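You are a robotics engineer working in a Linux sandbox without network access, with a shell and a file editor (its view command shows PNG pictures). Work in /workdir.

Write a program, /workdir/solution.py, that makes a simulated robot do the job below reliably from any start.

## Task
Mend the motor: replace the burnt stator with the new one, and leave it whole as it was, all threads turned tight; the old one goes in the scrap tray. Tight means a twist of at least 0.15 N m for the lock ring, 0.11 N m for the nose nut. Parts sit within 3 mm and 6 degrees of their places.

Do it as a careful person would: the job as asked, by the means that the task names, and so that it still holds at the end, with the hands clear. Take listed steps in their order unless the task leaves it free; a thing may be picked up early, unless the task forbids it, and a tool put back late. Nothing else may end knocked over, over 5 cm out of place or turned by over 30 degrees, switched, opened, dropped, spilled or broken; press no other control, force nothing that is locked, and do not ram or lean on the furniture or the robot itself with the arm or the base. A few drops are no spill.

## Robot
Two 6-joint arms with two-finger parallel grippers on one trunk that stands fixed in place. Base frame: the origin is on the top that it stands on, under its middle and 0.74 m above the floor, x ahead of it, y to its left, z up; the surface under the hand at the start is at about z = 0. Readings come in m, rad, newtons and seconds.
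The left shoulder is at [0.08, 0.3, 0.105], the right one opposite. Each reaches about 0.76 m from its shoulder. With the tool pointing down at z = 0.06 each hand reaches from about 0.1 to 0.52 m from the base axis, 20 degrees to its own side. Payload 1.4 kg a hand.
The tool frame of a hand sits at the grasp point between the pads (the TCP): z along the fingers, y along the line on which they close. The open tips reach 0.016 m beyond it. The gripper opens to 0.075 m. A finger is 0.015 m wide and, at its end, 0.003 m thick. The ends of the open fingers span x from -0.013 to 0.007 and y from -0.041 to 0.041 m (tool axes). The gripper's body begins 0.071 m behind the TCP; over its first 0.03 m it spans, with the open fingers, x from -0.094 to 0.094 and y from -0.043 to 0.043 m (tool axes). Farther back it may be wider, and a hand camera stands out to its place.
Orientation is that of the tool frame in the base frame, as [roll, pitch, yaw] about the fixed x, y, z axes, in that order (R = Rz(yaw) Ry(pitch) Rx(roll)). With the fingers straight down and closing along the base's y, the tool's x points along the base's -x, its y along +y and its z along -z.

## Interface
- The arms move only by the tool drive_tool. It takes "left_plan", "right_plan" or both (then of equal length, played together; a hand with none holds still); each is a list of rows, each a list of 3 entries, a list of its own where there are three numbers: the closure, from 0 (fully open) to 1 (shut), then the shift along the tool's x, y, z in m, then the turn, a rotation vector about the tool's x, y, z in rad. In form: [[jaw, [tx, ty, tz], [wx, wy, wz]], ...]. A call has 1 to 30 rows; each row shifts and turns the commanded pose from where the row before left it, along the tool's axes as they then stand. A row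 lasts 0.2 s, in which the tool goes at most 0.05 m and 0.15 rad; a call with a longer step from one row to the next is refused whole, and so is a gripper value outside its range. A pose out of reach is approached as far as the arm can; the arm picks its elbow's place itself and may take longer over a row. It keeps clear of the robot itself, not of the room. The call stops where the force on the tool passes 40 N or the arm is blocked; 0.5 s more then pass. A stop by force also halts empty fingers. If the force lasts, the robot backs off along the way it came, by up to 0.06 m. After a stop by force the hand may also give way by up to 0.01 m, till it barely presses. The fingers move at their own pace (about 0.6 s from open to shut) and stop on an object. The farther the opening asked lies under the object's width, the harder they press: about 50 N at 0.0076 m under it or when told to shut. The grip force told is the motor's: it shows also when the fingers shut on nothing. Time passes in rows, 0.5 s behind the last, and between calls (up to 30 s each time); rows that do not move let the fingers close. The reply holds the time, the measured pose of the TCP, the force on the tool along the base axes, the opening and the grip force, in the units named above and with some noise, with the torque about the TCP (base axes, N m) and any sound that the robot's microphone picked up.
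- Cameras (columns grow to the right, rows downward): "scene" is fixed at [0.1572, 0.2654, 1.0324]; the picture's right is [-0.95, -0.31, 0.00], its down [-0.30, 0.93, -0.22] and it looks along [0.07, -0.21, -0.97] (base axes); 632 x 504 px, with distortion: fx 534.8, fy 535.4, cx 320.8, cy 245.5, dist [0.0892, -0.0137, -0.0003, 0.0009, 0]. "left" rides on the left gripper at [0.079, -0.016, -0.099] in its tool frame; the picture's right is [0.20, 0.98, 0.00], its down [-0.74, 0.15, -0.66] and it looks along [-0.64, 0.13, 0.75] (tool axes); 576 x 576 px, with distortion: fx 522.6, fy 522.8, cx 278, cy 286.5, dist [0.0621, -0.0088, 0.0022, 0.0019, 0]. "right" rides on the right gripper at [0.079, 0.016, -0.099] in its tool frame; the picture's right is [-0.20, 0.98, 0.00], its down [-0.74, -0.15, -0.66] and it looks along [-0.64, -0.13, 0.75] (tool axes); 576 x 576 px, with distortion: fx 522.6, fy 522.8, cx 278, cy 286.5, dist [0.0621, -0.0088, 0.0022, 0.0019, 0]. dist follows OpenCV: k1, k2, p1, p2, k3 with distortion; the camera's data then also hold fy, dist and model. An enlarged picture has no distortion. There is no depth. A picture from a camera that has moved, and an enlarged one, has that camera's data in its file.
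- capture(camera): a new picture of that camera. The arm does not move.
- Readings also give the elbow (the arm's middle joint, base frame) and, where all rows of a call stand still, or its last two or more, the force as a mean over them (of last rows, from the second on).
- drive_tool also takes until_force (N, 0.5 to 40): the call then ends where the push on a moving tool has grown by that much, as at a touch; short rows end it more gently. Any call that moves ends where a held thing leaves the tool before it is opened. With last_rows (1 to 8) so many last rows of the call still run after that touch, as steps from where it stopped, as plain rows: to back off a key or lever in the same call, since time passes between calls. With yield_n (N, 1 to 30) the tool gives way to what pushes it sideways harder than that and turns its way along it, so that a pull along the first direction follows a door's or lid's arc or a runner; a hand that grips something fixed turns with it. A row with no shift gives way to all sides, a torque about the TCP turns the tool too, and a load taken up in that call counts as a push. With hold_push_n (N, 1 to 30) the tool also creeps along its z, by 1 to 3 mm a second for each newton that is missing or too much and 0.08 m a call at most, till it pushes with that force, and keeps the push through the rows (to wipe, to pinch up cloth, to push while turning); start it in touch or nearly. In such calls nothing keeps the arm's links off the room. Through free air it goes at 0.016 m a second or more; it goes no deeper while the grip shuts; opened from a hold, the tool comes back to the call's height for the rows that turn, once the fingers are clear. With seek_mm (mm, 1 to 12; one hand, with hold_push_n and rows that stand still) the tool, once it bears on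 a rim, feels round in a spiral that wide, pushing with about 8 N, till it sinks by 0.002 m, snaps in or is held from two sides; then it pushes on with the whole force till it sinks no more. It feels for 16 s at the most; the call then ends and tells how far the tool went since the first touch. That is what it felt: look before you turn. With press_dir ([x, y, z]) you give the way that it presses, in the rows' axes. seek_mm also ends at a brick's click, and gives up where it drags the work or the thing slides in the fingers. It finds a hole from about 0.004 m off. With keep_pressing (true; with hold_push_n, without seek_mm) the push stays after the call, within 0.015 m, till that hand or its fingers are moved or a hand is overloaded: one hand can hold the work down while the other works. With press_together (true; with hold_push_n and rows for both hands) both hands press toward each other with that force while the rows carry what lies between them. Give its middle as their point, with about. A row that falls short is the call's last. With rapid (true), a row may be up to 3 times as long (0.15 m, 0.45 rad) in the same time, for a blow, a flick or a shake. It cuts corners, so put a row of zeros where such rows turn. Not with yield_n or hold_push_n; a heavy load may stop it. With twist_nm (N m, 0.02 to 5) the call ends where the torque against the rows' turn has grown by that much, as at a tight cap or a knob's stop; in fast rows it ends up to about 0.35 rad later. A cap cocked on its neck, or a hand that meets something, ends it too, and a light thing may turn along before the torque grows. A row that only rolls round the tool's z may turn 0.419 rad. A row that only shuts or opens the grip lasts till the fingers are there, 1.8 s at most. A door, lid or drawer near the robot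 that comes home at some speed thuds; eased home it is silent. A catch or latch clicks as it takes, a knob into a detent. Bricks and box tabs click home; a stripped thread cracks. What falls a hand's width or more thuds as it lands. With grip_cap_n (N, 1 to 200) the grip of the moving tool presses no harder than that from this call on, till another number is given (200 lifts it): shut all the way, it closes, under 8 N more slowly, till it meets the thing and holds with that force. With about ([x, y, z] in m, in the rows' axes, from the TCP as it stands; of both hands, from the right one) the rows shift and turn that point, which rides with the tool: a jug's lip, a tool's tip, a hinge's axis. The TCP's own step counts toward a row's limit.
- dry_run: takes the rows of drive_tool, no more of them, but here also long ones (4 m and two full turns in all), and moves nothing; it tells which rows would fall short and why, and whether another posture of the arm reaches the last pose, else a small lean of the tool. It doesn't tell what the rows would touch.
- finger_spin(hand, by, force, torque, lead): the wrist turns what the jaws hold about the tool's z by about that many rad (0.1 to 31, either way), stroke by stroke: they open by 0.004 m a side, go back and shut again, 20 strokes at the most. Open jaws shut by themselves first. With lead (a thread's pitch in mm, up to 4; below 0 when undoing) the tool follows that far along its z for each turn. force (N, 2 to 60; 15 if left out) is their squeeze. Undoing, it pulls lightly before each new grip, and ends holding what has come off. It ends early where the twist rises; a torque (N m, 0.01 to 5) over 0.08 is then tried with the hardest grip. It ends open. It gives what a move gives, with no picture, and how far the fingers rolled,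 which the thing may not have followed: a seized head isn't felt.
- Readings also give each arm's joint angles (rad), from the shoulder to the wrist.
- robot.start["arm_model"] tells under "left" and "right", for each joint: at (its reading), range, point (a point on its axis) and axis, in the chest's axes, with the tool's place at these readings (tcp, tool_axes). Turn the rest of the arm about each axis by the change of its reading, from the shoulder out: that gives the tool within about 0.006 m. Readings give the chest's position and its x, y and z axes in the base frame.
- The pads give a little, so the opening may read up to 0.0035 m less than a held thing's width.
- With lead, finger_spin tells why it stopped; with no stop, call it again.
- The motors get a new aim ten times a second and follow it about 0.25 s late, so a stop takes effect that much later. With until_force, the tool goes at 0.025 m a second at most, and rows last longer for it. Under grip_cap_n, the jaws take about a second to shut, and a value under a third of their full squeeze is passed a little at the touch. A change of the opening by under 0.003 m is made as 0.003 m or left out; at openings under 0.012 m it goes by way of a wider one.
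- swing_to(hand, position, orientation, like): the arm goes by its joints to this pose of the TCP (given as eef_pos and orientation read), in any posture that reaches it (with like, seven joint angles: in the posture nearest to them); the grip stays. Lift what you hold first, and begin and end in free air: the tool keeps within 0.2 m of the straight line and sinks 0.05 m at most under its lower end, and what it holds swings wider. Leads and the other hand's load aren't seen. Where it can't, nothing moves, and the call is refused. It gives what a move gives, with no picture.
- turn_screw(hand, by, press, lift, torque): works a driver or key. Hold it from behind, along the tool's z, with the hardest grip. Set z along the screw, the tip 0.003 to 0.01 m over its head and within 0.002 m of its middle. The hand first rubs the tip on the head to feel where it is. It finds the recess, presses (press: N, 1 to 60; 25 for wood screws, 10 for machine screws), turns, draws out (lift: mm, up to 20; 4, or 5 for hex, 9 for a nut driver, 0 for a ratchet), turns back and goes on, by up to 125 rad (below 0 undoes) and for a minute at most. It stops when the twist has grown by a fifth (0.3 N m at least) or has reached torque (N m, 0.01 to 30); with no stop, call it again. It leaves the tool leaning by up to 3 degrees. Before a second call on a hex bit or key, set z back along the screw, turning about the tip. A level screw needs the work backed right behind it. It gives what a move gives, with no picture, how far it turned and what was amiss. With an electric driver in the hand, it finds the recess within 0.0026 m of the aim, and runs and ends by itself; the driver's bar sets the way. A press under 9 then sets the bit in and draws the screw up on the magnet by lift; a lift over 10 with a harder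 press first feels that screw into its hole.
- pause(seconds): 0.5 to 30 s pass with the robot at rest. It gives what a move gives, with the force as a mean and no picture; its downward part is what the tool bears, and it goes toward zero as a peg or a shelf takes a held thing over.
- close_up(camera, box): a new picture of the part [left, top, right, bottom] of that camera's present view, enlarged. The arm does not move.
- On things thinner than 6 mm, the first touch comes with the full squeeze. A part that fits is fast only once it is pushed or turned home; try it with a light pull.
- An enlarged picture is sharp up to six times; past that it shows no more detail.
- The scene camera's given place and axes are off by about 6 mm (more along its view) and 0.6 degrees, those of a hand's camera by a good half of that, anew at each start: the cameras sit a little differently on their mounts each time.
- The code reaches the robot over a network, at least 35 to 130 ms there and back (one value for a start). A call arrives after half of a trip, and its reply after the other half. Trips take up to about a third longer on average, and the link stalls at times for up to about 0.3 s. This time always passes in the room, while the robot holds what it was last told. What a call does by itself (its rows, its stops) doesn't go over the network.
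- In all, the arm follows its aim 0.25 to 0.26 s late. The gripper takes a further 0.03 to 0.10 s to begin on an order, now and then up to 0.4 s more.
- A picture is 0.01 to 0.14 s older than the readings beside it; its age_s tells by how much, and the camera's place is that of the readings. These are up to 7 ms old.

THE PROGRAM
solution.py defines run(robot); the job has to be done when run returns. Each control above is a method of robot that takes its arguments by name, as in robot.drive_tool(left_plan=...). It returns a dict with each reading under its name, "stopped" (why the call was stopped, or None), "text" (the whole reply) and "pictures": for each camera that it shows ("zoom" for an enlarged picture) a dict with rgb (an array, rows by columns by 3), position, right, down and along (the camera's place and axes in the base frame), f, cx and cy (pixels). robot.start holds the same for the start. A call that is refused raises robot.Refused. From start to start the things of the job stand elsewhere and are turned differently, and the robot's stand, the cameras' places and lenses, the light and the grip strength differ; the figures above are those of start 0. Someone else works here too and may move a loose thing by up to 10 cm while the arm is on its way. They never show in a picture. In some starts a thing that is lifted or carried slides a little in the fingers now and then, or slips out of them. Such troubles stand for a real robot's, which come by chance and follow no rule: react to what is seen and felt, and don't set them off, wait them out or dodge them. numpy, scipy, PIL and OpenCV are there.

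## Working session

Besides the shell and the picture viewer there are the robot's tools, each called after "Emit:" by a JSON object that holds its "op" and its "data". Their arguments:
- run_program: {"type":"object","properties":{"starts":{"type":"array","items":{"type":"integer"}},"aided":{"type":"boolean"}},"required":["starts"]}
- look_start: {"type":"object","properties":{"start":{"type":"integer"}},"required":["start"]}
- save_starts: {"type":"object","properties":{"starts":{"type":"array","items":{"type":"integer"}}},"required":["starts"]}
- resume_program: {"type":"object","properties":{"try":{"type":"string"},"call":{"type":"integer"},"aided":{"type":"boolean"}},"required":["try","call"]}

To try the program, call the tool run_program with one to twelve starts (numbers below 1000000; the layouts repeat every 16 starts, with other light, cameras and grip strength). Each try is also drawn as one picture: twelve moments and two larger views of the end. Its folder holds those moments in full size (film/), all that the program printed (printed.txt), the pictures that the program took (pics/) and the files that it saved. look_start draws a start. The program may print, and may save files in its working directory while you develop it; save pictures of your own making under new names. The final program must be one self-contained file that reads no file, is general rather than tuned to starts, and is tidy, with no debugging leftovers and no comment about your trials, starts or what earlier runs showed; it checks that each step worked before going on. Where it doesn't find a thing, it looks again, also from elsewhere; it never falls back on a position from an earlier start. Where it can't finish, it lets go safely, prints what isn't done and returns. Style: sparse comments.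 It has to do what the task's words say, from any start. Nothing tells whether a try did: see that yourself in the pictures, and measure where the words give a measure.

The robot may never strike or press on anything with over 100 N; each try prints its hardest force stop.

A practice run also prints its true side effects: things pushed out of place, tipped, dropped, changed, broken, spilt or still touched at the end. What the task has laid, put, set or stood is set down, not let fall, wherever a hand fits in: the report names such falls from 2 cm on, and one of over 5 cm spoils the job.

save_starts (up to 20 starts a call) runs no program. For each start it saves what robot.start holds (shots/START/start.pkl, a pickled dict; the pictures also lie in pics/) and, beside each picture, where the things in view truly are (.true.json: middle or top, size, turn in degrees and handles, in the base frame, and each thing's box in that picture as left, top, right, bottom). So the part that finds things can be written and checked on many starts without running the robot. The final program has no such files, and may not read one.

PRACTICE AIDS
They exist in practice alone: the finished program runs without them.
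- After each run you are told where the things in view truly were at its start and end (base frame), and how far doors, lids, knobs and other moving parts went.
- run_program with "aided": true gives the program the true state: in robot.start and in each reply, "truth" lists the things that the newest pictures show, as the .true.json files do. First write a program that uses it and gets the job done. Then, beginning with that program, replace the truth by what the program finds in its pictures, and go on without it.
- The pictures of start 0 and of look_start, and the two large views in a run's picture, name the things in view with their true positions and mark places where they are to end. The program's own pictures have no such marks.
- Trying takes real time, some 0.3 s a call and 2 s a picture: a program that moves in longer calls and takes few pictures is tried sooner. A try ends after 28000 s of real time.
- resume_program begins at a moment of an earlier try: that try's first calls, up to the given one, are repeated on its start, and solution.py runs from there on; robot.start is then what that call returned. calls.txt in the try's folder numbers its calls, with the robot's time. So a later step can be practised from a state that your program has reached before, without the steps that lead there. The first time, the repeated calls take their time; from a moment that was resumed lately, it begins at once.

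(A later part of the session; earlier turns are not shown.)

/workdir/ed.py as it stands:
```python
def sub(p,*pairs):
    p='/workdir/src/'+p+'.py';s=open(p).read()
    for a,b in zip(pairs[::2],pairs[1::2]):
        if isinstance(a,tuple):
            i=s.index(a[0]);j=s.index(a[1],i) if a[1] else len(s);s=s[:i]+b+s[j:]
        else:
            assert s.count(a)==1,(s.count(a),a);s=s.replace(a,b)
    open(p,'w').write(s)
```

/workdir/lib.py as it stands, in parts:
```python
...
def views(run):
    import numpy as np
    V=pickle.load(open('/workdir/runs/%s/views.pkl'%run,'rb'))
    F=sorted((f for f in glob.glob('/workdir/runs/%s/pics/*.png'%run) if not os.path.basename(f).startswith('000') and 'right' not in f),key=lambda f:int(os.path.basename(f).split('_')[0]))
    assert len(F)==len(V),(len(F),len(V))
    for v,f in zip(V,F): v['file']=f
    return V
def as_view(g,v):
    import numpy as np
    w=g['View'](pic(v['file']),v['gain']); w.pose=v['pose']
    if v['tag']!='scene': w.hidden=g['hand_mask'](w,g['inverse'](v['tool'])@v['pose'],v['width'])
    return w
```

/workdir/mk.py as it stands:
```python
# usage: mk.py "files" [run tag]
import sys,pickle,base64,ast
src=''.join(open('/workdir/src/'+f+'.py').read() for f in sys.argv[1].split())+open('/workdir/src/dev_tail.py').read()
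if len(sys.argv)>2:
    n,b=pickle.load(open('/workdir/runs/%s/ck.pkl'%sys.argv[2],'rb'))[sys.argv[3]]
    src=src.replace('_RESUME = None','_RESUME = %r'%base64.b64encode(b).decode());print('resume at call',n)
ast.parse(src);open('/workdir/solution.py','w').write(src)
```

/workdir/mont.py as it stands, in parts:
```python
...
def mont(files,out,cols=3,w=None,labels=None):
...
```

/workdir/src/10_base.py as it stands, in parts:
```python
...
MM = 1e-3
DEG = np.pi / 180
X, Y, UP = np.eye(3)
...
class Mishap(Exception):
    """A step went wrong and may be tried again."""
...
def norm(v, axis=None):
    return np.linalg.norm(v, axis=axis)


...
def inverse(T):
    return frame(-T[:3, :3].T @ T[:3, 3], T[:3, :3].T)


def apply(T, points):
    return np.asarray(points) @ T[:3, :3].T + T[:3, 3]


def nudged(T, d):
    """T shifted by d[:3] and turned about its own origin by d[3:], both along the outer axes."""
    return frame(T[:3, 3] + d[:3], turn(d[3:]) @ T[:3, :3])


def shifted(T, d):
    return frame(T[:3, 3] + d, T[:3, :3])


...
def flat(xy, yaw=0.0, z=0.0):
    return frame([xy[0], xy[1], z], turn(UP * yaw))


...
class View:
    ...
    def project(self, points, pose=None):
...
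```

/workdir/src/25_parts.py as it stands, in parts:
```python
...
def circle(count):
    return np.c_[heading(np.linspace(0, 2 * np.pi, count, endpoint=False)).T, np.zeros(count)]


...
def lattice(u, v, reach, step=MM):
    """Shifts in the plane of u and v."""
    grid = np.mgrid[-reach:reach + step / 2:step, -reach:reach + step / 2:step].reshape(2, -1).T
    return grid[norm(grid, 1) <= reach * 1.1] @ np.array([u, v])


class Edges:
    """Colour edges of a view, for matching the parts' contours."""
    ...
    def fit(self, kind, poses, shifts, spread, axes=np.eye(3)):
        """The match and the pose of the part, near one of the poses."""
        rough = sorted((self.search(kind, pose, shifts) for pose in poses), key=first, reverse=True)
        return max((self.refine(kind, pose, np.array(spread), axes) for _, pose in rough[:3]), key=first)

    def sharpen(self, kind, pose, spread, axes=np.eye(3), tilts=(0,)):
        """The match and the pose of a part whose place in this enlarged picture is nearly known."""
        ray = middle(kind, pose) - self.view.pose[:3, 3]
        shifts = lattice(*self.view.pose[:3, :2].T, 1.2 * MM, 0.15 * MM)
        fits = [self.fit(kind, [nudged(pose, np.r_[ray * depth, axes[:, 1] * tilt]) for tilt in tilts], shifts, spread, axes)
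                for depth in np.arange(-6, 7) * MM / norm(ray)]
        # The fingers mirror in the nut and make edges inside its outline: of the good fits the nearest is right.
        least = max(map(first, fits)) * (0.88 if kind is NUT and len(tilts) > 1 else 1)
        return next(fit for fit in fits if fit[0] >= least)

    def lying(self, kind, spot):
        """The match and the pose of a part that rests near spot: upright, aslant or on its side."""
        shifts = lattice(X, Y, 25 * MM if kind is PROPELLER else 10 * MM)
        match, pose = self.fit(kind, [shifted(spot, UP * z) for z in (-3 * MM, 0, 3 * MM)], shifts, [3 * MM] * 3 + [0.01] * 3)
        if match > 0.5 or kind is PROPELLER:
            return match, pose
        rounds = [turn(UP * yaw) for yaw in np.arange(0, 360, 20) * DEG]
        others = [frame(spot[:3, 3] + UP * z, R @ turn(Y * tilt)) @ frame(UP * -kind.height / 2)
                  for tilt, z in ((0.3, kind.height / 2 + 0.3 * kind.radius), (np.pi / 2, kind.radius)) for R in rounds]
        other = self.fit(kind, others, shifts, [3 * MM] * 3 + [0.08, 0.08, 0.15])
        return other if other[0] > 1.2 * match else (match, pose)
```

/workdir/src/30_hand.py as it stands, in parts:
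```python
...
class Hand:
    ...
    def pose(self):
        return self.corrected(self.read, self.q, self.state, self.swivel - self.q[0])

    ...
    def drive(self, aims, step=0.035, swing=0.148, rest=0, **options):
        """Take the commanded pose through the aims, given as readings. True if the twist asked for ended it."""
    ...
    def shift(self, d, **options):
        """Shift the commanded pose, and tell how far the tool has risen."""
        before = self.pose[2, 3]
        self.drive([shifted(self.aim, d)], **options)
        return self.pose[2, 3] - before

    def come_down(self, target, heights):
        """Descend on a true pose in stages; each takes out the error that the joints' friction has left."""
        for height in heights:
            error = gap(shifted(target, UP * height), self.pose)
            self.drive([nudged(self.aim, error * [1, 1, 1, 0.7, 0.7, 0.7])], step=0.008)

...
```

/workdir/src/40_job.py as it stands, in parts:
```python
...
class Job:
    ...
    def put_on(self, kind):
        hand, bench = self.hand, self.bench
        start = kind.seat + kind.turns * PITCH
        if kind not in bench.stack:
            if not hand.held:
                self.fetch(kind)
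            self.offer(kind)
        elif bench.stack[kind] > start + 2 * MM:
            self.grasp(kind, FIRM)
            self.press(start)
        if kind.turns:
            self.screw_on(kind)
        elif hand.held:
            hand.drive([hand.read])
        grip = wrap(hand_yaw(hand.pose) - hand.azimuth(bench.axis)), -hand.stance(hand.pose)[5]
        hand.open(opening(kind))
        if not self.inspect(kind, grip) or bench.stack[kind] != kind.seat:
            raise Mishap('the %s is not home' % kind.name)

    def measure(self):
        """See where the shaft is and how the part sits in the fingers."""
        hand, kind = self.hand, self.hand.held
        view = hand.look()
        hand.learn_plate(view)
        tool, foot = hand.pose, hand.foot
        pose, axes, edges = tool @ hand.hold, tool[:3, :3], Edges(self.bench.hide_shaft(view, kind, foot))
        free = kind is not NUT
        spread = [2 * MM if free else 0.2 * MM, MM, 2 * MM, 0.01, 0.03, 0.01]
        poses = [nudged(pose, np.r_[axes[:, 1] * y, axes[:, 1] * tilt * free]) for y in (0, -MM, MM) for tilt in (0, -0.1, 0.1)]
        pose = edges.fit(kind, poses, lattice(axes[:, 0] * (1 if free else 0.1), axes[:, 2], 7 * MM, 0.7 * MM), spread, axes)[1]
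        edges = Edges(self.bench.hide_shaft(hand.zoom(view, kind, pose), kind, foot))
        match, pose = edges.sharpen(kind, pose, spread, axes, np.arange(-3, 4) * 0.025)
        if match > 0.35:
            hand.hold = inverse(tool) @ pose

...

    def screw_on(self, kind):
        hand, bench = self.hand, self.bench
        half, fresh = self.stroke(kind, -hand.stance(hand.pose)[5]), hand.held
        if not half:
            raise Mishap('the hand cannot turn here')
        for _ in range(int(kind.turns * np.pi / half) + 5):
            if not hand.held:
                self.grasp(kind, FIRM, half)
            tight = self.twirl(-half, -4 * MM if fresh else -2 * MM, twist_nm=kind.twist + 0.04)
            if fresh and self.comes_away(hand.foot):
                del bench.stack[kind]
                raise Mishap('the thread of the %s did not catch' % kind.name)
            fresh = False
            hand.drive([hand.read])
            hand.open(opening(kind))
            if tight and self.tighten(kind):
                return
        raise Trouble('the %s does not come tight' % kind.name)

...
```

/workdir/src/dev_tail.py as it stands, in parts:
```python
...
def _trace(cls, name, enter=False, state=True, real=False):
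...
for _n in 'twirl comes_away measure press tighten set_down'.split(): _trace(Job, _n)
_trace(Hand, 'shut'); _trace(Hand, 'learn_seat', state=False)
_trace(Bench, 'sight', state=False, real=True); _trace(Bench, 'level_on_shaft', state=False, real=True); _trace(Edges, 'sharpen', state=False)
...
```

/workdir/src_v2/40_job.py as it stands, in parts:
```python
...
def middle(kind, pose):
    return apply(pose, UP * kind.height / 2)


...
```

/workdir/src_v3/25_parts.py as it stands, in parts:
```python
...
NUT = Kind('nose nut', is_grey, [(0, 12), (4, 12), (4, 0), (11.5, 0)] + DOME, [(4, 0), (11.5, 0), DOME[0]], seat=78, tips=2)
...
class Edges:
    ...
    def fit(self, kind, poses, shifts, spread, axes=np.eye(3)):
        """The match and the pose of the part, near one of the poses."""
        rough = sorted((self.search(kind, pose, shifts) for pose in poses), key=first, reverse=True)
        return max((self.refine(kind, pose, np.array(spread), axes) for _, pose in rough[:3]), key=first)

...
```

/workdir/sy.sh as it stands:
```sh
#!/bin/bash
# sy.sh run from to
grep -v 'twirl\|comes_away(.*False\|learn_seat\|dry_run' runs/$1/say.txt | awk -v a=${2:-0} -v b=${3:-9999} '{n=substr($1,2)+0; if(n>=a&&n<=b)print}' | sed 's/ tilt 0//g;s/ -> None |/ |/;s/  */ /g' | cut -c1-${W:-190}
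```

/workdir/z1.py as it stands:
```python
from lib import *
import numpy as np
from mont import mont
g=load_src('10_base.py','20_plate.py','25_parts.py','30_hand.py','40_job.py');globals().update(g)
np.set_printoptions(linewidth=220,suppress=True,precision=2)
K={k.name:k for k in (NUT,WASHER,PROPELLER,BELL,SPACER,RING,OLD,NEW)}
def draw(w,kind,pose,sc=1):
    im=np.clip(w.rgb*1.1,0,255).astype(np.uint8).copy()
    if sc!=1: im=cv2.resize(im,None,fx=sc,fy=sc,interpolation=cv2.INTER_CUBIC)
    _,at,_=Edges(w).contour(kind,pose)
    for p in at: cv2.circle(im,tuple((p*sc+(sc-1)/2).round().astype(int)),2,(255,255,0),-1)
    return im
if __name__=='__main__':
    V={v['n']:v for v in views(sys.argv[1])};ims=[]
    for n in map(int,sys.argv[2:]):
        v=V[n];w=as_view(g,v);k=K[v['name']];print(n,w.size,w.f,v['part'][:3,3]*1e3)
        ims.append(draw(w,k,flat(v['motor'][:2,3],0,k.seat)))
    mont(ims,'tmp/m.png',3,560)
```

```bash
cd /workdir && python3 - <<'E'
from ed import sub
sub('25_parts', ('    def sharpen','    def lying'), '''    def sharpen(self, kind, pose, spread, axes=np.eye(3), depth=5, tilts=(0,)):
        """The match and the pose of a part whose place in this enlarged picture is nearly known."""
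        ray = middle(kind, pose) - self.view.pose[:3, 3]
        poses = [nudged(pose, np.r_[ray / norm(ray) * step * MM, axes[:, 1] * tilt])
                 for step in range(-depth, depth + 1) for tilt in tilts]
        return self.fit(kind, poses, lattice(*self.view.pose[:3, :2].T, 1.2 * MM, 0.15 * MM), spread, axes)

''','rough[:3]','rough[:4]')
sub('40_job', '''        free = kind is not NUT
''','''        # The fingers mirror in the nut and blur its width, and with it its distance: it is taken to slide only along them.
        free = kind is not NUT
''','edges.sharpen(kind, pose, spread, axes, np.arange(-3, 4) * 0.025)','edges.sharpen(kind, pose, spread, axes, 5 * free, np.arange(-3, 4) * 0.025)',
('''        self.press(start)
        self.measure()''','    def screw_on'),'''        if kind is NUT:
            # Its thread starts too near the tip to tell by height; the first turn shows whether it is on.
            hand.bear_down(9 * MM)
            hand.feel_round(2.5 * MM, 4.5 * MM)
        else:
            self.press(start)
        bench.stack[kind] = start

    def press(self, z):
        """Ease the held part down the shaft to height z; where it catches, feel round for the way in."""
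        hand, radii = self.hand, [2.5 * MM, 4 * MM, 5.5 * MM]
        while hand.foot > z + MM:
            before = hand.foot
            hand.bear_down(np.clip(before - z + 5 * MM, 8 * MM, 11 * MM))
            if hand.foot > max(before - 3 * MM, z + MM):
                if not radii:
                    raise Mishap('the %s does not go down the shaft' % hand.held.name)
                hand.feel_round(radii.pop(0))
                if hand.foot < z + 2.5 * MM:
                    return

''')
sub('30_hand','''    def come_down(''','''    def bear_down(self, depth):
        """Command the tool this far below where it is; the soft arm makes a light push of that."""
        self.shift(UP * ((self.read - self.aim)[2, 3] - depth), step=0.006)

    def feel_round(self, *radii):
        rounds = [shifted(self.aim, d * radius) for radius in radii for d in circle(10)[np.r_[:10, 0]]]
        self.drive(rounds + [self.aim], step=0.003)

    def come_down(''')
sub('dev_tail',"_trace(Hand, 'shut');","_trace(Hand, 'shut'); _trace(Hand, 'feel_round');")
E
sed -n '/def persist/,/def retire/p;/def measure/,/def press/p' src/40_job.py; python3 mk.py "10_base 20_plate 25_parts 30_hand 40_job"
```

```text
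    def persist(self, step, kind):
        for attempt in range(9):
            try:
                if self.hand.held and kind not in self.bench.stack:
                    if step == self.put_on and attempt % 2 == 0:
                        self.park(kind)
                elif attempt:
                    self.recover(kind)
                return step(kind)
            except Mishap as mishap:
                reason = str(mishap)
        raise Trouble(reason)

    def recover(self, kind):
        """Find out where the part is after a mishap."""
        hand, bench = self.hand, self.bench
        here = hand.pose[:2, 3]
        hand.open(opening(kind))
        if kind in bench.stack or norm(here - bench.axis) < 0.05:
            if self.inspect(kind):
                return
        self.search(kind, bench.places[kind][:2, 3] if kind in bench.places else here)

    def retire(self):
    def measure(self):
        """See where the shaft is and how the part sits in the fingers."""
        hand, kind = self.hand, self.hand.held
        view = hand.look()
        hand.learn_plate(view)
        tool, foot = hand.pose, hand.foot
        pose, axes, edges = tool @ hand.hold, tool[:3, :3], Edges(self.bench.hide_shaft(view, kind, foot))
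        # The fingers mirror in the nut and blur its width, and with it its distance: it is taken to slide only along them.
        free = kind is not NUT
        spread = [2 * MM if free else 0.2 * MM, MM, 2 * MM, 0.01, 0.03, 0.01]
        poses = [nudged(pose, np.r_[axes[:, 1] * y, axes[:, 1] * tilt * free]) for y in (0, -MM, MM) for tilt in (0, -0.1, 0.1)]
        pose = edges.fit(kind, poses, lattice(axes[:, 0] * (1 if free else 0.1), axes[:, 2], 7 * MM, 0.7 * MM), spread, axes)[1]
        edges = Edges(self.bench.hide_shaft(hand.zoom(view, kind, pose), kind, foot))
        match, pose = edges.sharpen(kind, pose, spread, axes, 5 * free, np.arange(-3, 4) * 0.025)
        if match > 0.35:
            hand.hold = inverse(tool) @ pose

    def offer(self, kind):
        """Slide the held part down the shaft, to its seat or to the start of its thread."""
        hand, bench = self.hand, self.bench
        grips = self.shaft_grips(kind, [hand.lean]) if abs(hand.lean) < 0.7 else []
        if not grips:
            self.park(kind)
            raise Mishap('the %s needs another grip' % kind.name)
        roll = grips[0][1]
        if kind.turns:
            rolls = np.arange(self.stroke(kind, hand.lean), 0, -0.15)
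            roll = next((a for a in rolls if self.within_reach(kind, SHAFT_TIP + 10 * MM, [a], hand.lean)), roll)
        yaw = hand.azimuth(bench.axis) + roll
        if kind is PROPELLER:
            yaw -= wrap(bearing((hand.pose @ hand.hold)[:2, 0]) - hand_yaw(hand.pose), np.pi)
        lean = hand.lean
        hand.travel(hand.carry_pose(bench.axis, SHAFT_TIP + 10 * MM, yaw))
        self.measure()
        if abs(hand.lean - lean) > 0.1:
            raise Mishap('the %s has turned in the fingers' % kind.name)
        if kind.mouth < SHAFT_TIP:
            hand.come_down(hand.carry_pose(bench.axis, SHAFT_TIP, yaw), [3 * MM])
            hand.move(hand.carry_pose(bench.axis, kind.mouth + 10 * MM, yaw), step=0.012)
            self.measure()
        hand.come_down(hand.carry_pose(bench.axis, kind.mouth, yaw), (6 * MM, 3.5 * MM, 1.5 * MM))
        start = kind.seat + kind.turns * PITCH
        if kind is NUT:
            # Its thread starts too near the tip to tell by height; the first turn shows whether it is on.
            hand.bear_down(9 * MM)
            hand.feel_round(2.5 * MM, 4.5 * MM)
        else:
            self.press(start)
        bench.stack[kind] = start

    def press(self, z):
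```

Emit:
{"op": "run_program", "data": {"starts": [0,1,16,22,23,13], "aided": true}}

```text
start 0: the program ran to its end; ended at 485 s after 348 calls; force stops 0; side effects: none; picture: runs/022_start0/film.png
truly, at the start (base frame, m): new stator middle [0.19, 0.178, 0.007], turned 155.0 degrees; rotor bell middle [0.325, 0.099, 0.041], turned -135.0 degrees; long propeller middle [0.325, 0.099, 0.065], turned -135.0 degrees; propeller washer middle [0.325, 0.099, 0.074], turned -135.0 degrees; nose nut middle [0.325, 0.099, 0.091], turned -135.0 degrees; burnt stator middle [0.325, 0.099, 0.029], turned -135.0 degrees; scrap tray top [0.168, -0.098, 0.004], turned -47.0 degrees; scrap tray middle [0.168, -0.098, 0.013], turned -47.0 degrees; leaflet middle [0.558, -0.138, 0.133], turned -121.0 degrees
truly, at the end (base frame, m): new stator middle [0.19, 0.178, 0.007], turned 155.0 degrees; brass spacer middle [0.323, 0.289, 0.005], turned -102.0 degrees; rotor bell middle [0.285, 0.447, 0.018], turned -71.0 degrees; long propeller middle [0.405, 0.305, 0.005], turned -72.0 degrees; propeller washer middle [0.356, 0.243, 0.004], turned -87.0 degrees; nose nut middle [0.267, 0.185, 0.013], turned -49.0 degrees; burnt stator middle [0.37, 0.497, 0.007], turned -110.0 degrees; scrap tray top [0.168, -0.098, 0.004], turned -47.0 degrees; scrap tray middle [0.168, -0.098, 0.013], turned -47.0 degrees; leaflet middle [0.558, -0.138, 0.133], turned -121.0 degrees
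Stopped: the scrap tray is not where it was. Not done: take off the burnt stator, put on the new stator, put on the lock ring, put on the brass spacer, put on the rotor bell, put on the propeller, put on the propeller washer, put on the nose nut.

start 1: the program ran to its end; ended at 482 s after 357 calls; force stops 0; side effects: none; picture: runs/022_start1/film.png
truly, at the start (base frame, m): new stator middle [0.186, 0.123, 0.007], turned 135.0 degrees; rotor bell middle [0.396, 0.17, 0.041], turned -135.0 degrees; long propeller middle [0.396, 0.17, 0.065], turned -135.0 degrees; propeller washer middle [0.396, 0.17, 0.074], turned -135.0 degrees; nose nut middle [0.396, 0.17, 0.091], turned -135.0 degrees; burnt stator middle [0.396, 0.17, 0.029], turned -135.0 degrees; scrap tray top [0.326, -0.001, 0.004], turned -147.0 degrees; scrap tray middle [0.326, -0.001, 0.013], turned -147.0 degrees; leaflet middle [0.638, -0.055, 0.133], turned -121.0 degrees
truly, at the end (base frame, m): new stator middle [0.396, 0.169, 0.029], turned 169.0 degrees; brass spacer middle [0.294, 0.11, 0.005], turned -152.0 degrees; rotor bell middle [0.246, 0.186, 0.018], turned -146.0 degrees; long propeller middle [0.417, 0.377, 0.005], turned -58.0 degrees; lock ring middle [0.221, 0.137, 0.005], turned 58.0 degrees; nose nut middle [0.315, 0.231, 0.013], turned -66.0 degrees; burnt stator middle [0.325, 0.003, 0.011], turned -163.0 degrees; scrap tray top [0.326, -0.001, 0.004], turned -147.0 degrees; scrap tray middle [0.326, -0.001, 0.013], turned -147.0 degrees; leaflet middle [0.638, -0.055, 0.133], turned -121.0 degrees
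Stopped: the lock ring lies out of reach. Not done: put on the lock ring, put on the brass spacer, put on the rotor bell, put on the propeller, put on the propeller washer, put on the nose nut.

start 16: the program ran to its end; ended at 610 s after 499 calls; force stops 0; side effects: none; picture: runs/022_start16/film.png
truly, at the start (base frame, m): new stator middle [0.19, 0.178, 0.007], turned 155.0 degrees; rotor bell middle [0.325, 0.099, 0.041], turned -135.0 degrees; long propeller middle [0.325, 0.099, 0.065], turned -135.0 degrees; propeller washer middle [0.325, 0.099, 0.074], turned -135.0 degrees; nose nut middle [0.325, 0.099, 0.091], turned -135.0 degrees; burnt stator middle [0.325, 0.099, 0.029], turned -135.0 degrees; scrap tray top [0.168, -0.098, 0.004], turned -47.0 degrees; scrap tray middle [0.168, -0.098, 0.013], turned -47.0 degrees; leaflet middle [0.558, -0.138, 0.133], turned -121.0 degrees
truly, at the end (base frame, m): new stator middle [0.19, 0.178, 0.007], turned 155.0 degrees; brass spacer middle [0.209, 0.116, 0.005], turned -149.0 degrees; rotor bell middle [0.3, 0.325, 0.018], turned -93.0 degrees; long propeller middle [0.4, 0.283, 0.005], turned -74.0 degrees; propeller washer middle [0.292, 0.241, 0.004], turned -113.0 degrees; lock ring middle [0.297, 0.415, 0.005], turned -44.0 degrees; nose nut middle [0.266, 0.177, 0.013], turned -40.0 degrees; burnt stator middle [0.356, 0.47, 0.007], turned -36.0 degrees; scrap tray top [0.168, -0.098, 0.004], turned -47.0 degrees; scrap tray middle [0.168, -0.098, 0.013], turned -47.0 degrees; leaflet middle [0.558, -0.138, 0.133], turned -121.0 degrees
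Stopped: the scrap tray is not where it was. Not done: take off the burnt stator, put on the new stator, put on the lock ring, put on the brass spacer, put on the rotor bell, put on the propeller, put on the propeller washer, put on the nose nut.

start 22: the program ran to its end; ended at 891 s after 650 calls; force stops 0; side effects: none; picture: runs/022_start22/film.png
truly, at the start (base frame, m): new stator middle [0.269, 0.049, 0.007], turned 134.0 degrees; rotor bell middle [0.255, 0.17, 0.041], turned -135.0 degrees; long propeller middle [0.255, 0.17, 0.065], turned -135.0 degrees; propeller washer middle [0.255, 0.17, 0.074], turned -135.0 degrees; nose nut middle [0.255, 0.17, 0.091], turned -135.0 degrees; burnt stator middle [0.255, 0.17, 0.029], turned -135.0 degrees; scrap tray top [0.13, 0.092, 0.004], turned 126.0 degrees; leaflet middle [0.568, 0.04, 0.133], turned -120.0 degrees; scrap tray middle [0.13, 0.092, 0.013], turned 126.0 degrees
truly, at the end (base frame, m): new stator middle [0.255, 0.17, 0.029], turned 151.0 degrees; rotor bell middle [0.254, 0.17, 0.041], turned -136.0 degrees; long propeller middle [0.255, 0.17, 0.065], turned -134.0 degrees; propeller washer middle [0.254, 0.17, 0.074], turned -136.0 degrees; lock ring middle [0.255, 0.17, 0.04], turned -126.0 degrees; nose nut middle [0.255, 0.17, 0.091], turned -26.0 degrees; burnt stator middle [0.126, 0.092, 0.011], turned -63.0 degrees; scrap tray top [0.13, 0.092, 0.004], turned 126.0 degrees; leaflet middle [0.568, 0.04, 0.133], turned -120.0 degrees; scrap tray middle [0.13, 0.092, 0.013], turned 126.0 degrees

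start 23: the program ran to its end; ended at 811 s after 613 calls; force stops 0; side effects: none; picture: runs/022_start23/film.png
truly, at the start (base frame, m): new stator middle [0.433, -0.046, 0.007], turned 9.0 degrees; rotor bell middle [0.45, 0.09, 0.041], turned 180.0 degrees; long propeller middle [0.45, 0.09, 0.065], turned -180.0 degrees; propeller washer middle [0.45, 0.09, 0.074], turned -180.0 degrees; nose nut middle [0.45, 0.09, 0.091], turned 180.0 degrees; burnt stator middle [0.45, 0.09, 0.029], turned -180.0 degrees; scrap tray top [0.22, 0.01, 0.004], turned -180.0 degrees; leaflet middle [0.557, -0.281, 0.133], turned -175.0 degrees; scrap tray middle [0.22, 0.01, 0.013], turned -180.0 degrees
truly, at the end (base frame, m): new stator middle [0.45, 0.09, 0.029], turned 23.0 degrees; brass spacer middle [0.241, 0.173, 0.005], turned 168.0 degrees; rotor bell middle [0.289, 0.114, 0.018], turned 167.0 degrees; long propeller middle [0.358, 0.262, 0.005], turned -165.0 degrees; propeller washer middle [0.316, 0.191, 0.004], turned 180.0 degrees; lock ring middle [0.45, 0.09, 0.04], turned 111.0 degrees; nose nut middle [0.382, 0.19, 0.013], turned -53.0 degrees; burnt stator middle [0.222, 0.012, 0.011], turned 136.0 degrees; scrap tray top [0.22, 0.01, 0.004], turned 180.0 degrees; leaflet middle [0.557, -0.281, 0.133], turned -175.0 degrees; scrap tray middle [0.22, 0.01, 0.013], turned 180.0 degrees
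Stopped: the brass spacer does not go down the shaft. Not done: put on the brass spacer, put on the rotor bell, put on the propeller, put on the propeller washer, put on the nose nut.

start 13: the program ran to its end; ended at 819 s after 594 calls; force stops 0; side effects: none; picture: runs/022_start13/film.png
truly, at the start (base frame, m): new stator middle [0.182, 0.245, 0.007], turned 115.0 degrees; rotor bell middle [0.29, 0.205, 0.041], turned -135.0 degrees; long propeller middle [0.29, 0.205, 0.065], turned -135.0 degrees; propeller washer middle [0.29, 0.205, 0.074], turned -135.0 degrees; nose nut middle [0.29, 0.205, 0.091], turned -135.0 degrees; scrap tray top [0.184, -0.014, 0.004], turned -135.0 degrees; scrap tray middle [0.184, -0.014, 0.013], turned -135.0 degrees; leaflet middle [0.529, -0.014, 0.133], turned -126.0 degrees
truly, at the end (base frame, m): new stator middle [0.29, 0.205, 0.029], turned 94.0 degrees; rotor bell middle [0.29, 0.205, 0.041], turned -133.0 degrees; long propeller middle [0.29, 0.205, 0.065], turned -135.0 degrees; propeller washer middle [0.29, 0.205, 0.074], turned -135.0 degrees; lock ring middle [0.29, 0.205, 0.04], turned -149.0 degrees; nose nut middle [0.29, 0.205, 0.091], turned -72.0 degrees; burnt stator middle [0.185, -0.013, 0.011], turned -157.0 degrees; scrap tray top [0.184, -0.014, 0.004], turned -135.0 degrees; scrap tray middle [0.184, -0.014, 0.013], turned -135.0 degrees; leaflet middle [0.529, -0.014, 0.133], turned -126.0 degrees
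```

```bash
cd /workdir && grep -n "take_off(stator" runs/022_start0/say.txt | head -2; W=200 ./sy.sh 022_start0 255 300; echo; grep '\*\*' runs/022_start22/say.txt runs/022_start13/say.txt runs/022_start16/say.txt | cut -c1-220 | head -20; tail -qn1 runs/022_*/say.txt
```

```text
92:#243 t373 take_off(stator)
100:#258 t395 take_off(stator)
#255 t392 sight(. . [ 170. -104.] 0.12) -> T[140. -72. 0.] yaw 132 
#258 t395 sight(. . [140. -72.] 0.03) -> None 
#258 t395 ** Mishap in scrap(stator): the scrap tray is not where it was | tcp[-178.2 -151.8 80.2] r-0.81 l0.29 w40.9 foot[-180.7 -155.9 62.9] hold[ 0.4 0. 17.9] -0.3 tw0.02
#258 t395 take_off(stator)
#258 t395 scrap(stator)
#258 t395 search(. [140. -72.])
#261 t398 sight(. . [140. -72.] 0.12) -> None 
#265 t401 sight(. . [178. -98.1] 0.12) -> T[138. -72.1 0. ] yaw 132 
#268 t404 sight(. . [138. -72.1] 0.03) -> None 
#268 t404 ** Mishap in scrap(stator): the scrap tray is not where it was | tcp[-179. -151.7 77.8] r-0.81 l0.29 w40.9 foot[-181.5 -155.7 60.5] hold[ 0.4 0. 17.9] -0.3 tw0.03
#268 t404 take_off(stator)
#268 t404 scrap(stator)
#268 t404 search(. [138. -72.1])
#271 t407 sight(. . [138. -72.1] 0.12) -> None 
#275 t410 sight(. . [ 172. -102.1] 0.12) -> T[140. -72.1 0. ] yaw 132 
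#278 t413 sight(. . [140. -72.1] 0.03) -> None 
#278 t413 ** Mishap in scrap(stator): the scrap tray is not where it was | tcp[-175.3 -151.4 77.1] r-0.82 l0.29 w40.9 foot[-177.8 -155.4 59.8] hold[ 0.4 0. 17.9] -0.3 tw0.02
#278 t413 take_off(stator)
#278 t413 scrap(stator)
#278 t413 search(. [140. -72.1])
#281 t417 sight(. . [140. -72.1] 0.12) -> None 
#285 t420 sight(. . [178. -98.1] 0.12) -> T[140. -74.1 0. ] yaw 132 
#288 t423 sight(. . [140. -74.1] 0.03) -> None 
#288 t423 ** Mishap in scrap(stator): the scrap tray is not where it was | tcp[-174.7 -152.7 77.2] r-0.82 l0.29 w40.9 foot[-177.3 -156.7 59.9] hold[ 0.4 0. 17.9] -0.3 tw0.04
#288 t423 take_off(stator)
#288 t423 scrap(stator)
#288 t423 search(. [140. -74.1])
#291 t426 sight(. . [140. -74.1] 0.12) -> None 
#295 t429 sight(. . [178. -98.1] 0.12) -> T[138. -72.1 0. ] yaw 132 
#298 t432 sight(. . [138. -72.1] 0.03) -> None 
#298 t432 ** Mishap in scrap(stator): the scrap tray is not where it was | tcp[-176.9 -151.5 79. ] r-0.81 l0.29 w40.9 foot[-179.5 -155.6 61.8] hold[ 0.4 0. 17.9] -0.3 tw0.04
#298 t432 take_off(stator)
#298 t432 scrap(stator)
#298 t432 search(. [138. -72.1])

runs/022_start22/say.txt:#252 t386   ** Mishap in scrap(stator): the scrap tray is not where it was | tcp[-141.6  -44.3   76. ] r-1.20 l0.14 w40.3 foot[-143.4  -45.7   59. ] hold[ 0.2  0.  17.2] -0.4 tw-0.01
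runs/022_start22/say.txt:#286 t400   ** Mishap in scrap(stator): the scrap tray is not where it was | tcp[-162.2  -16.4   73.1] r1.36 l-0.00 w40.3 foot[-162.4  -16.4   55.9] hold[ 0.2  0.  17.2] -0.4 tw0.05
runs/022_start22/say.txt:#328 t446    ** Mishap in shut(stator T[267.7  46.1   3.7] tilt 1 yaw 0 35): the fingers missed the new stator | tcp[  14.2 -123.3   20.8] r0.00 l0.00 w43.4 tw-0.01
runs/022_start22/say.txt:#414 t561   ** Mishap in shut(ring T[252.9 168.9  36.7] tilt 0 yaw 78 35): the fingers missed the lock ring | tcp[ 0.7  1.2 55.7] r1.95 l0.00 w29.6 tw0.02
runs/022_start13/say.txt:#246 t368  ** Mishap in shut(stator T[290.7 204.5  22. ] tilt 0 yaw -22 35): the fingers missed the burnt stator | tcp[ 0.2 -0.9 39.7] r0.01 l-0.00 w43.3 tw0.05
runs/022_start13/say.txt:#515 t673   ** Mishap in shut(nut T[290.4 204.7  84.7] tilt 0 yaw 89 35): the fingers missed the nose nut | tcp[ -0.4   2.1 105.5] r1.95 l-0.15 w25.4 tw-0.04
runs/022_start16/say.txt:#234 t346   ** Mishap in set_down(ring T[295.  409.7  19.2] tilt 0 yaw -44 0.04794): the part slipped out of the fingers | tcp[-27.3 316.5  36.1] r1.93 l0.00 w0.0 tw-0.02
runs/022_start16/say.txt:#270 t380   ** Mishap in scrap(stator): the scrap tray is not where it was | tcp[-178.1 -154.8   78.8] r-0.81 l0.30 w40.8 foot[-180.  -157.8   60.9] hold[ 1.8  0.  18.2] 0.1 tw0.02
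runs/022_start16/say.txt:#298 t407   ** Mishap in scrap(stator): the scrap tray is not where it was | tcp[-183.7 -148.8   77.5] r-0.81 l0.30 w40.8 foot[-185.6 -151.8   59.6] hold[ 1.8  0.  18.2] 0.1 tw0.02
runs/022_start16/say.txt:#326 t435   ** Mishap in scrap(stator): the scrap tray is not where it was | tcp[-186.5 -144.8   79. ] r-0.80 l0.30 w40.3 foot[-188.4 -147.9   61.1] hold[ 1.8  0.  18.2] 0.1 tw0.01
runs/022_start16/say.txt:#354 t462   ** Mishap in scrap(stator): the scrap tray is not where it was | tcp[-182.2 -148.2   79.6] r-0.81 l0.30 w40.3 foot[-184.2 -151.3   61.7] hold[ 1.8  0.  18.2] 0.1 tw0.04
runs/022_start16/say.txt:#360 t471    ** Mishap in search(. [132. -68.]): the part slipped out of the fingers | tcp[-125.8  334.4  185.7] r0.00 l0.19 w13.2 tw-0.04
runs/022_start16/say.txt:#403 t511   ** Mishap in scrap(stator): the scrap tray is not where it was | tcp[-182.2 -146.9   75. ] r-0.81 l0.30 w40.3 foot[-184.8 -150.9   58.9] hold[ 0.1  0.  16.8] 0.1 tw-0.02
runs/022_start16/say.txt:#431 t538   ** Mishap in scrap(stator): the scrap tray is not where it was | tcp[-181.5 -146.2   75.6] r-0.82 l0.30 w40.3 foot[-184.1 -150.2   59.5] hold[ 0.1  0.  16.8] 0.1 tw0.01
runs/022_start16/say.txt:#446 t554    ** Mishap in search(. [132. -68.]): the part slipped out of the fingers | tcp[-88.9 132.2 191.2] r-0.00 l0.20 w7.9 tw0.04
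runs/022_start16/say.txt:#489 t595   ** Mishap in scrap(stator): the scrap tray is not where it was | tcp[-182.5 -150.7   75.7] r-0.81 l0.30 w40.3 foot[-185.1 -154.8   59.3] hold[ 0.1  0.  17.1] -0.3 tw0.02
#348 t485 real 720 cpu 37 calls 348
#357 t481 real 727 cpu 28 calls 357
#594 t818 real 1089 cpu 38 calls 594
#499 t609 real 970 cpu 77 calls 499
#650 t890 real 1205 cpu 50 calls 650
#613 t811 real 1123 cpu 37 calls 613
```

```bash
cd /workdir && cat vw.py; python3 - <<'E'
from z1 import *
ims=[]
for r,ns in (('022_start0',(255,258,261,265)),('022_start22',(249,252,283,286))):
  V={v['n']:v for v in views(r)}
  print([n for n in V if 245<n<300])
  for n in ns:
    if n not in V: continue
    v=V[n];w=as_view(g,v);im=np.clip(w.rgb,0,255).astype(np.uint8).copy();im[w.hidden]//=2
    t=v['truth']['scrap tray'];T=flat(t['centre'][:2],t['yaw']*DEG)
    for p in w.project(apply(T,np.array([[x,y,0.022] for x in (-.064,.064) for y in (-.044,.044)]+[[0,0,0.004]]))): cv2.circle(im,tuple(p.astype(int)),4,(255,255,0),-1)
    ims.append(im)
mont(ims,'tmp/m.png',4,400)
E
```

```text
import sys
from lib import *
from mont import mont
V=views(sys.argv[1])
if len(sys.argv)==2:
    print(' '.join('%d:%s/%s'%(v['n'],v['tag'],(v['name'] or '').split(' ')[-1]) for v in V))
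else:
    N={v['n']:v for v in V}; a=sys.argv[3:]; box=None
    if ',' in a[0]: box=tuple(map(int,a.pop(0).split(',')))
    import numpy as np
    ims=[np.array(Image.open(N[int(i)]['file']).convert('RGB').crop(box)) for i in a]
    mont(ims,'tmp/m.png',int(sys.argv[2]),1500//int(sys.argv[2]),a)
[247, 255, 258, 261, 262, 265, 268, 271, 272, 275, 278, 281, 282, 285, 288, 291, 292, 295, 298]
[249, 252, 255, 286, 289, 290, 293, 296, 299]
```

View /workdir/tmp/m.png

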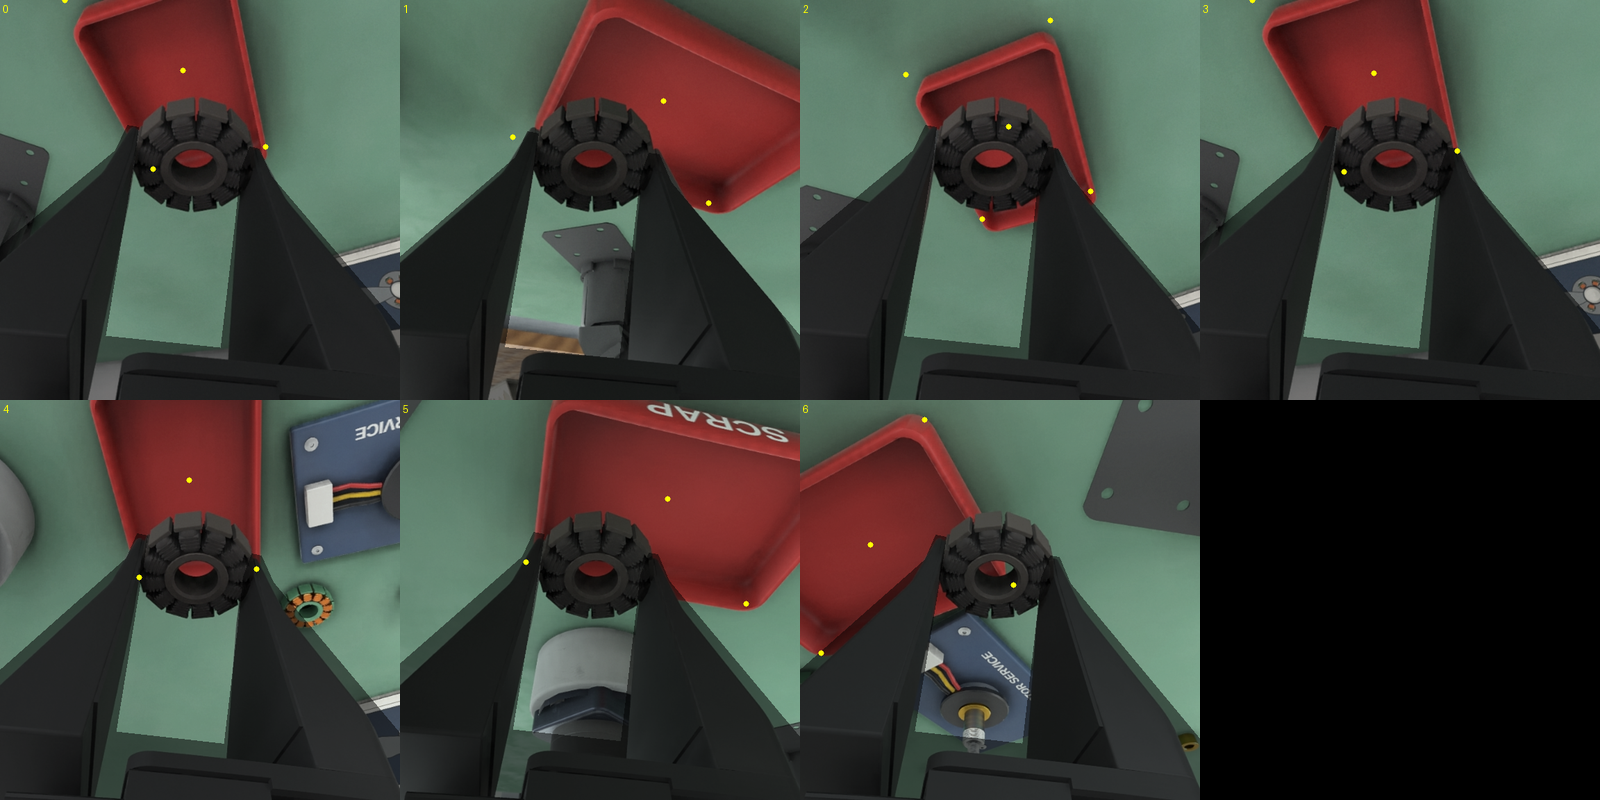

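```bash
cd /workdir && W=200 ./sy.sh 022_start1 0 400 | grep 'set_down\|\*\*\|put_on\|fetch\|pick(' ; echo; W=190 ./sy.sh 022_start23 415 520 | grep -v sharpen
```

```text
#124 t190 set_down(nut T[310.5 231.1 19.8] yaw -84 0.0436) | tcp[-86.7 60.8 61. ] r1.92 l0.00 w43.9 tw-0.02 
#139 t207 set_down(washer T[360.5 302.9 19.1] yaw -179 0.0449) | tcp[-34.4 133.7 45.1] r-0.02 l-0.00 w45.3 tw0.05 
#155 t226 set_down(propeller T[410.7 379.3 19.3] yaw -56 0.0439) | tcp[ 13. 207. 41.6] r1.93 l0.01 w43.9 tw0.02 
#172 t250 set_down(bell T[247.7 184.8 25.7] tilt 4 yaw 148 0.074) | tcp[-158.1 20.4 80.8] r-0.02 l0.07 w74.3 tw0.06 
#188 t267 set_down(spacer T[292.2 108.2 17.8] yaw 140 0.036) | tcp[-103.7 -58.8 44.7] r-0.03 l-0.00 w36.1 tw0.01 
#230 t346 ** Mishap in take_off(ring): the part slipped out of the fingers | tcp[ -1.6 -1. 115.4] r1.93 l0.01 w0.0 tw0.00
#261 t390 set_down(ring T[246.7 65.4 19.6] yaw -120 0.04794) | tcp[-155.6 -96.4 47.3] r1.94 l0.02 w47.8 tw-0.02 
#281 t411 set_down(stator T[323.9 0.4 25.1] tilt 17 yaw 131 0.0532) | tcp[ -79.2 -158.5 63.1] r-0.01 l0.28 w52.9 tw0.01 
#281 t411 put_on(stator)
#281 t411 fetch(stator)
#281 t411 pick(stator .)
#292 t420 ** Mishap in shut(stator T[185.1 125.1 1.5] tilt 1 yaw -0 35): the fingers missed the new stator | tcp[-210. -46.6 18. ] r0.00 l0.00 w43.0 tw-0.06
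#296 t423 put_on(stator)
#296 t423 fetch(stator)
#296 t423 pick(stator .)
#306 t429 ** Mishap in shut(stator T[185.8 125.6 1.6] yaw -0 35): the fingers missed the new stator | tcp[-210.2 -45.3 18.4] r-0.01 l0.00 w42.8 tw0.04
#310 t432 put_on(stator)
#310 t432 fetch(stator)
#310 t432 pick(stator .)
#338 t454 put_on(ring)
#338 t454 fetch(ring)
#338 t454 pick(ring .)
#344 t462 ** Mishap in pick(ring .): the lock ring is not where it was | tcp[-145.5 -97.8 28.7] r1.93 l0.00 w47.6 tw0.03
#348 t467 put_on(ring)
#348 t467 fetch(ring)
#348 t467 pick(ring .)
#351 t472 ** Mishap in pick(ring .): the lock ring is not where it was | tcp[-106.8 -141.6 71.9] r-1.63 l0.44 w47.6 tw0.01
#355 t477 put_on(ring)
#355 t477 fetch(ring)
#355 t477 pick(ring .)
#355 t477 ** Trouble in fetch(ring): the lock ring lies out of reach | tcp[-142.8 -136.2 140.2] r0.00 l0.00 w47.6 tw-0.04

#415 t561 measure() | tcp[ -2.8 -1.4 115.2] r0.00 l0.15 w14.0 foot[ -5.7 -1.4 102. ] hold[ 4.5 -1.3 12.6] 11.1 tw-0.03 
#420 t569 feel_round(0.0025) | tcp[ 2.9 -0.4 103.8] r-0.00 l0.22 w14.0 foot[ 0.8 -0.8 90.5] hold[ 4.5 -1.3 12.6] 11.1 tw-0.01 
#422 t573 feel_round(0.004) | tcp[ 3.1 0. 103.8] r-0.00 l0.22 w14.0 foot[ 1.1 -0.4 90.6] hold[ 4.5 -1.3 12.6] 11.1 tw0.00 
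#424 t579 feel_round(0.0055) | tcp[ 3.3 0.1 103.6] r-0.00 l0.22 w14.0 foot[ 1.2 -0.2 90.4] hold[ 4.5 -1.3 12.6] 11.1 tw0.02 
#425 t580 ** Mishap in press(0.046): the brass spacer does not go down the shaft | tcp[ 3.3 0.2 103.5] r-0.00 l0.22 w14.0 foot[ 1.3 -0.2 90.3] hold[ 4.5 -1.3 12.6] 11.1 tw-0.01
#425 t580 put_on(spacer)
#425 t580 offer(spacer)
#428 t580 measure() | tcp[ 1.5 1.2 107.8] r-0.00 l0.19 w14.0 foot[-0.8 1.1 96.5] hold[ 4. -1.2 10.7] 11.9 tw0.01 
#433 t587 feel_round(0.0025) | tcp[ 2.3 0.4 103.3] r-0.00 l0.23 w14.0 foot[ 0.5 0. 91.9] hold[ 4. -1.2 10.7] 11.9 tw-0.01 
#435 t591 feel_round(0.004) | tcp[ 2.4 -0.2 103.7] r0.00 l0.23 w14.0 foot[ 0.6 -0.6 92.3] hold[ 4. -1.2 10.7] 11.9 tw-0.06 
#437 t597 feel_round(0.0055) | tcp[ 2.3 -0.2 103.7] r-0.00 l0.23 w14.0 foot[ 0.5 -0.5 92.3] hold[ 4. -1.2 10.7] 11.9 tw-0.01 
#438 t598 ** Mishap in press(0.046): the brass spacer does not go down the shaft | tcp[ 2.4 -0.1 103.4] r-0.00 l0.23 w14.0 foot[ 0.6 -0.4 92. ] hold[ 4. -1.2 10.7] 11.9 tw0.00
#438 t598 park(spacer)
#446 t606 sight(spacer . [239.2 171.2] 0.02) -> T[242.9 169.7 1.8] yaw -0 {[0.243, 0.174] z0.0 yaw 167.0 n446}
#446 t606 set_down(spacer T[241.2 172.1 17. ] tilt 12 yaw 144 0.036) | tcp[-213.9 87.9 43.2] r0.01 l0.20 w35.8 tw-0.01 
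#446 t606 put_on(spacer)
#446 t606 fetch(spacer)
#446 t606 pick(spacer .)
#449 t607 sight(spacer . [242.9 169.7] 0.02) -> T[242.6 170.4 2.5] yaw 0 {[0.243, 0.174] z0.0 yaw 167.0 n449}
#451 t608 sight(spacer . [242.6 170.4] 0.02) -> T[242.7 170.1 2.2] yaw 0 {[0.243, 0.174] z0.0 yaw 167.0 n451}
#456 t612 shut(spacer T[243.1 170.1 1.8] yaw 0 35) | tcp[-206. 82.9 18.6] r-0.00 l0.14 w14.4 foot[-205.3 82.4 1.8] hold[ 1.6 0. 16.7] 8.3 tw-0.03 
#457 t613 offer(spacer)
#460 t616 measure() | tcp[ -2.5 -0.1 120. ] r0.00 l0.15 w14.0 foot[ -5.9 0.7 107.7] hold[ 5.2 -0.9 11.7] 11.7 tw-0.07 
#465 t624 feel_round(0.0025) | tcp[ 3.1 -0.3 102.7] r-0.00 l0.22 w14.0 foot[ 0.4 0. 90.2] hold[ 5.2 -0.9 11.7] 11.7 tw0.02 
#467 t628 feel_round(0.004) | tcp[ 3.2 -0.5 102.6] r-0.00 l0.22 w14.0 foot[ 0.5 -0.2 90.1] hold[ 5.2 -0.9 11.7] 11.7 tw0.01 
#469 t634 feel_round(0.0055) | tcp[ 3.8 -0.3 102.7] r0.00 l0.22 w14.0 foot[ 1.1 0.1 90.1] hold[ 5.2 -0.9 11.7] 11.7 tw0.02 
#470 t635 ** Mishap in press(0.046): the brass spacer does not go down the shaft | tcp[ 3.7 -0.4 102.8] r0.00 l0.22 w14.0 foot[ 1. -0.1 90.2] hold[ 5.2 -0.9 11.7] 11.7 tw0.03
#470 t635 put_on(spacer)
#470 t635 offer(spacer)
#473 t636 measure() | tcp[ 2.8 -0.3 107.3] r0.00 l0.20 w14.0 foot[-1. -0.3 95.4] hold[ 5.7 -1.8 11. ] 13.4 tw0.06 
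#478 t643 feel_round(0.0025) | tcp[ 3.7 -0.6 102.7] r-0.01 l0.26 w14.0 foot[ 0.5 -0.8 90.6] hold[ 5.7 -1.8 11. ] 13.4 tw0.02 
#480 t647 feel_round(0.004) | tcp[ 4.2 -0.2 102.7] r-0.01 l0.26 w14.0 foot[ 1. -0.5 90.6] hold[ 5.7 -1.8 11. ] 13.4 tw0.01 
#482 t653 feel_round(0.0055) | tcp[ 4.8 0. 102.8] r-0.01 l0.26 w14.0 foot[ 1.6 -0.2 90.7] hold[ 5.7 -1.8 11. ] 13.4 tw0.02 
#483 t654 ** Mishap in press(0.046): the brass spacer does not go down the shaft | tcp[ 5.2 0.6 102.7] r-0.01 l0.26 w14.0 foot[ 2. 0.3 90.6] hold[ 5.7 -1.8 11. ] 13.4 tw0.02
#483 t654 park(spacer)
#490 t661 sight(spacer . [240.5 171.1] 0.02) -> T[244.8 168.9 2.5] yaw 0 {[0.246, 0.173] z0.0 yaw 168.0 n490}
#490 t661 set_down(spacer T[242.5 171.8 17.1] tilt 13 yaw 144 0.036) | tcp[-210.4 85.2 40.5] r0.02 l0.24 w36.0 tw-0.04 
#490 t661 put_on(spacer)
#490 t661 fetch(spacer)
#490 t661 pick(spacer .)
#493 t662 sight(spacer . [244.8 168.9] 0.02) -> T[244.1 169.6 1.9] yaw 0 {[0.246, 0.173] z0.0 yaw 168.0 n493}
#495 t663 sight(spacer . [244.2 169.6] 0.02) -> T[246.2 168.4 0.5] yaw 0 {[0.246, 0.173] z0.0 yaw 168.0 n495}
#500 t667 shut(spacer T[245.6 168.8 1.4] yaw -0 35) | tcp[-205. 82.3 17.8] r-0.01 l0.14 w14.2 foot[-203. 80.9 1.4] hold[-0.1 0. 16.6] 8.2 tw0.01 
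#501 t668 offer(spacer)
#504 t671 measure() | tcp[ -2.2 -0.4 118.8] r0.00 l0.15 w14.2 foot[ -5.4 -0.2 105.1] hold[ 4.9 -1.3 13.1] 12.1 tw-0.06 
#509 t679 feel_round(0.0025) | tcp[ 2.4 0.7 102.8] r-0.00 l0.23 w14.2 foot[ 0.2 0.5 89. ] hold[ 4.9 -1.3 13.1] 12.1 tw-0.01 
#511 t683 feel_round(0.004) | tcp[ 2.5 0.7 102.8] r-0.00 l0.23 w14.2 foot[ 0.3 0.4 88.9] hold[ 4.9 -1.3 13.1] 12.1 tw0.02 
#513 t689 feel_round(0.0055) | tcp[ 2.9 0.8 102.8] r-0.00 l0.23 w14.2 foot[ 0.8 0.5 88.9] hold[ 4.9 -1.3 13.1] 12.1 tw0.06 
#514 t690 ** Mishap in press(0.046): the brass spacer does not go down the shaft | tcp[ 2.9 0.8 102.7] r-0.00 l0.23 w14.2 foot[ 0.8 0.5 88.8] hold[ 4.9 -1.3 13.1] 12.1 tw0.01
#514 t690 put_on(spacer)
#514 t690 offer(spacer)
#517 t690 measure() | tcp[ 2. 1.4 108.7] r-0.00 l0.21 w14.2 foot[-0.8 0.7 97.7] hold[ 4.3 -1.9 10.3] 12.7 tw0.01 
```

```bash
cd /workdir && cat > z5.py <<'E'
# z5.py run n... : overlay of prior and of the fits along the ray on measure zooms
from z1 import *
V=views(sys.argv[1]);N={v['n']:v for v in V};ims=[]
for n in map(int,sys.argv[2:]):
    v=N[n];w=as_view(g,v);k=K[v['name']];tool=v['tool'];ax=tool[:3,:3];E=Edges(w)
    pose=v['part'];ray=middle(k,pose)-w.pose[:3,3];ray/=norm(ray);out=[]
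    for d in range(-6,9):
        ps=[nudged(pose,np.r_[ray*d*MM,ax[:,1]*t]) for t in np.arange(-4,5)*0.02]
        m,p=E.fit(k,ps,lattice(*w.pose[:3,:2].T,1.5*MM,0.15*MM),[0.1*MM,MM,2*MM,0.01,0.03,0.01],ax);out.append((m,p))
    H=[inverse(tool)@p for m,p in out]
    print(n,'prior',v['hold'][:3,3]*1e3,'%.1f'%np.degrees(np.arctan2(-v['hold'][0,2],-v['hold'][2,2])))
    print('  x',np.array([h[0,3]*1e3 for h in H]).round(1));print('  m',np.array([m for m,p in out]));print('  t',np.array([np.degrees(np.arctan2(-h[0,2],-h[2,2])) for h in H]).round(1))
    i=np.argmin([abs(h[0,3]-v['hold'][0,3]) for h in H]);print('  at prior x',H[i][:3,3]*1e3)
    ims+=[draw(w,k,out[i][1]),draw(w,k,max(out,key=first)[1])]
mont(ims,'tmp/m.png',min(4,len(ims)),700 if len(ims)<3 else 400)
E
python3 z5.py 022_start23 460
```

```text
460 prior [ 1.56  0.   16.73] 8.3
  x [ 6.   5.6  4.8  4.4  3.8  3.   2.5  1.8  1.2  0.9  0.2 -0.4 -0.9 -1.6 -2.3]
  m [0.56 0.59 0.6  0.59 0.63 0.68 0.68 0.77 0.79 0.79 0.74 0.69 0.63 0.58 0.55]
  t [11.9 12.1 11.  10.9 10.5 10.   9.6  9.   8.5  8.3  7.7  7.2  6.8  6.2  5.7]
  at prior x [ 1.81 -0.31 16.05]
```

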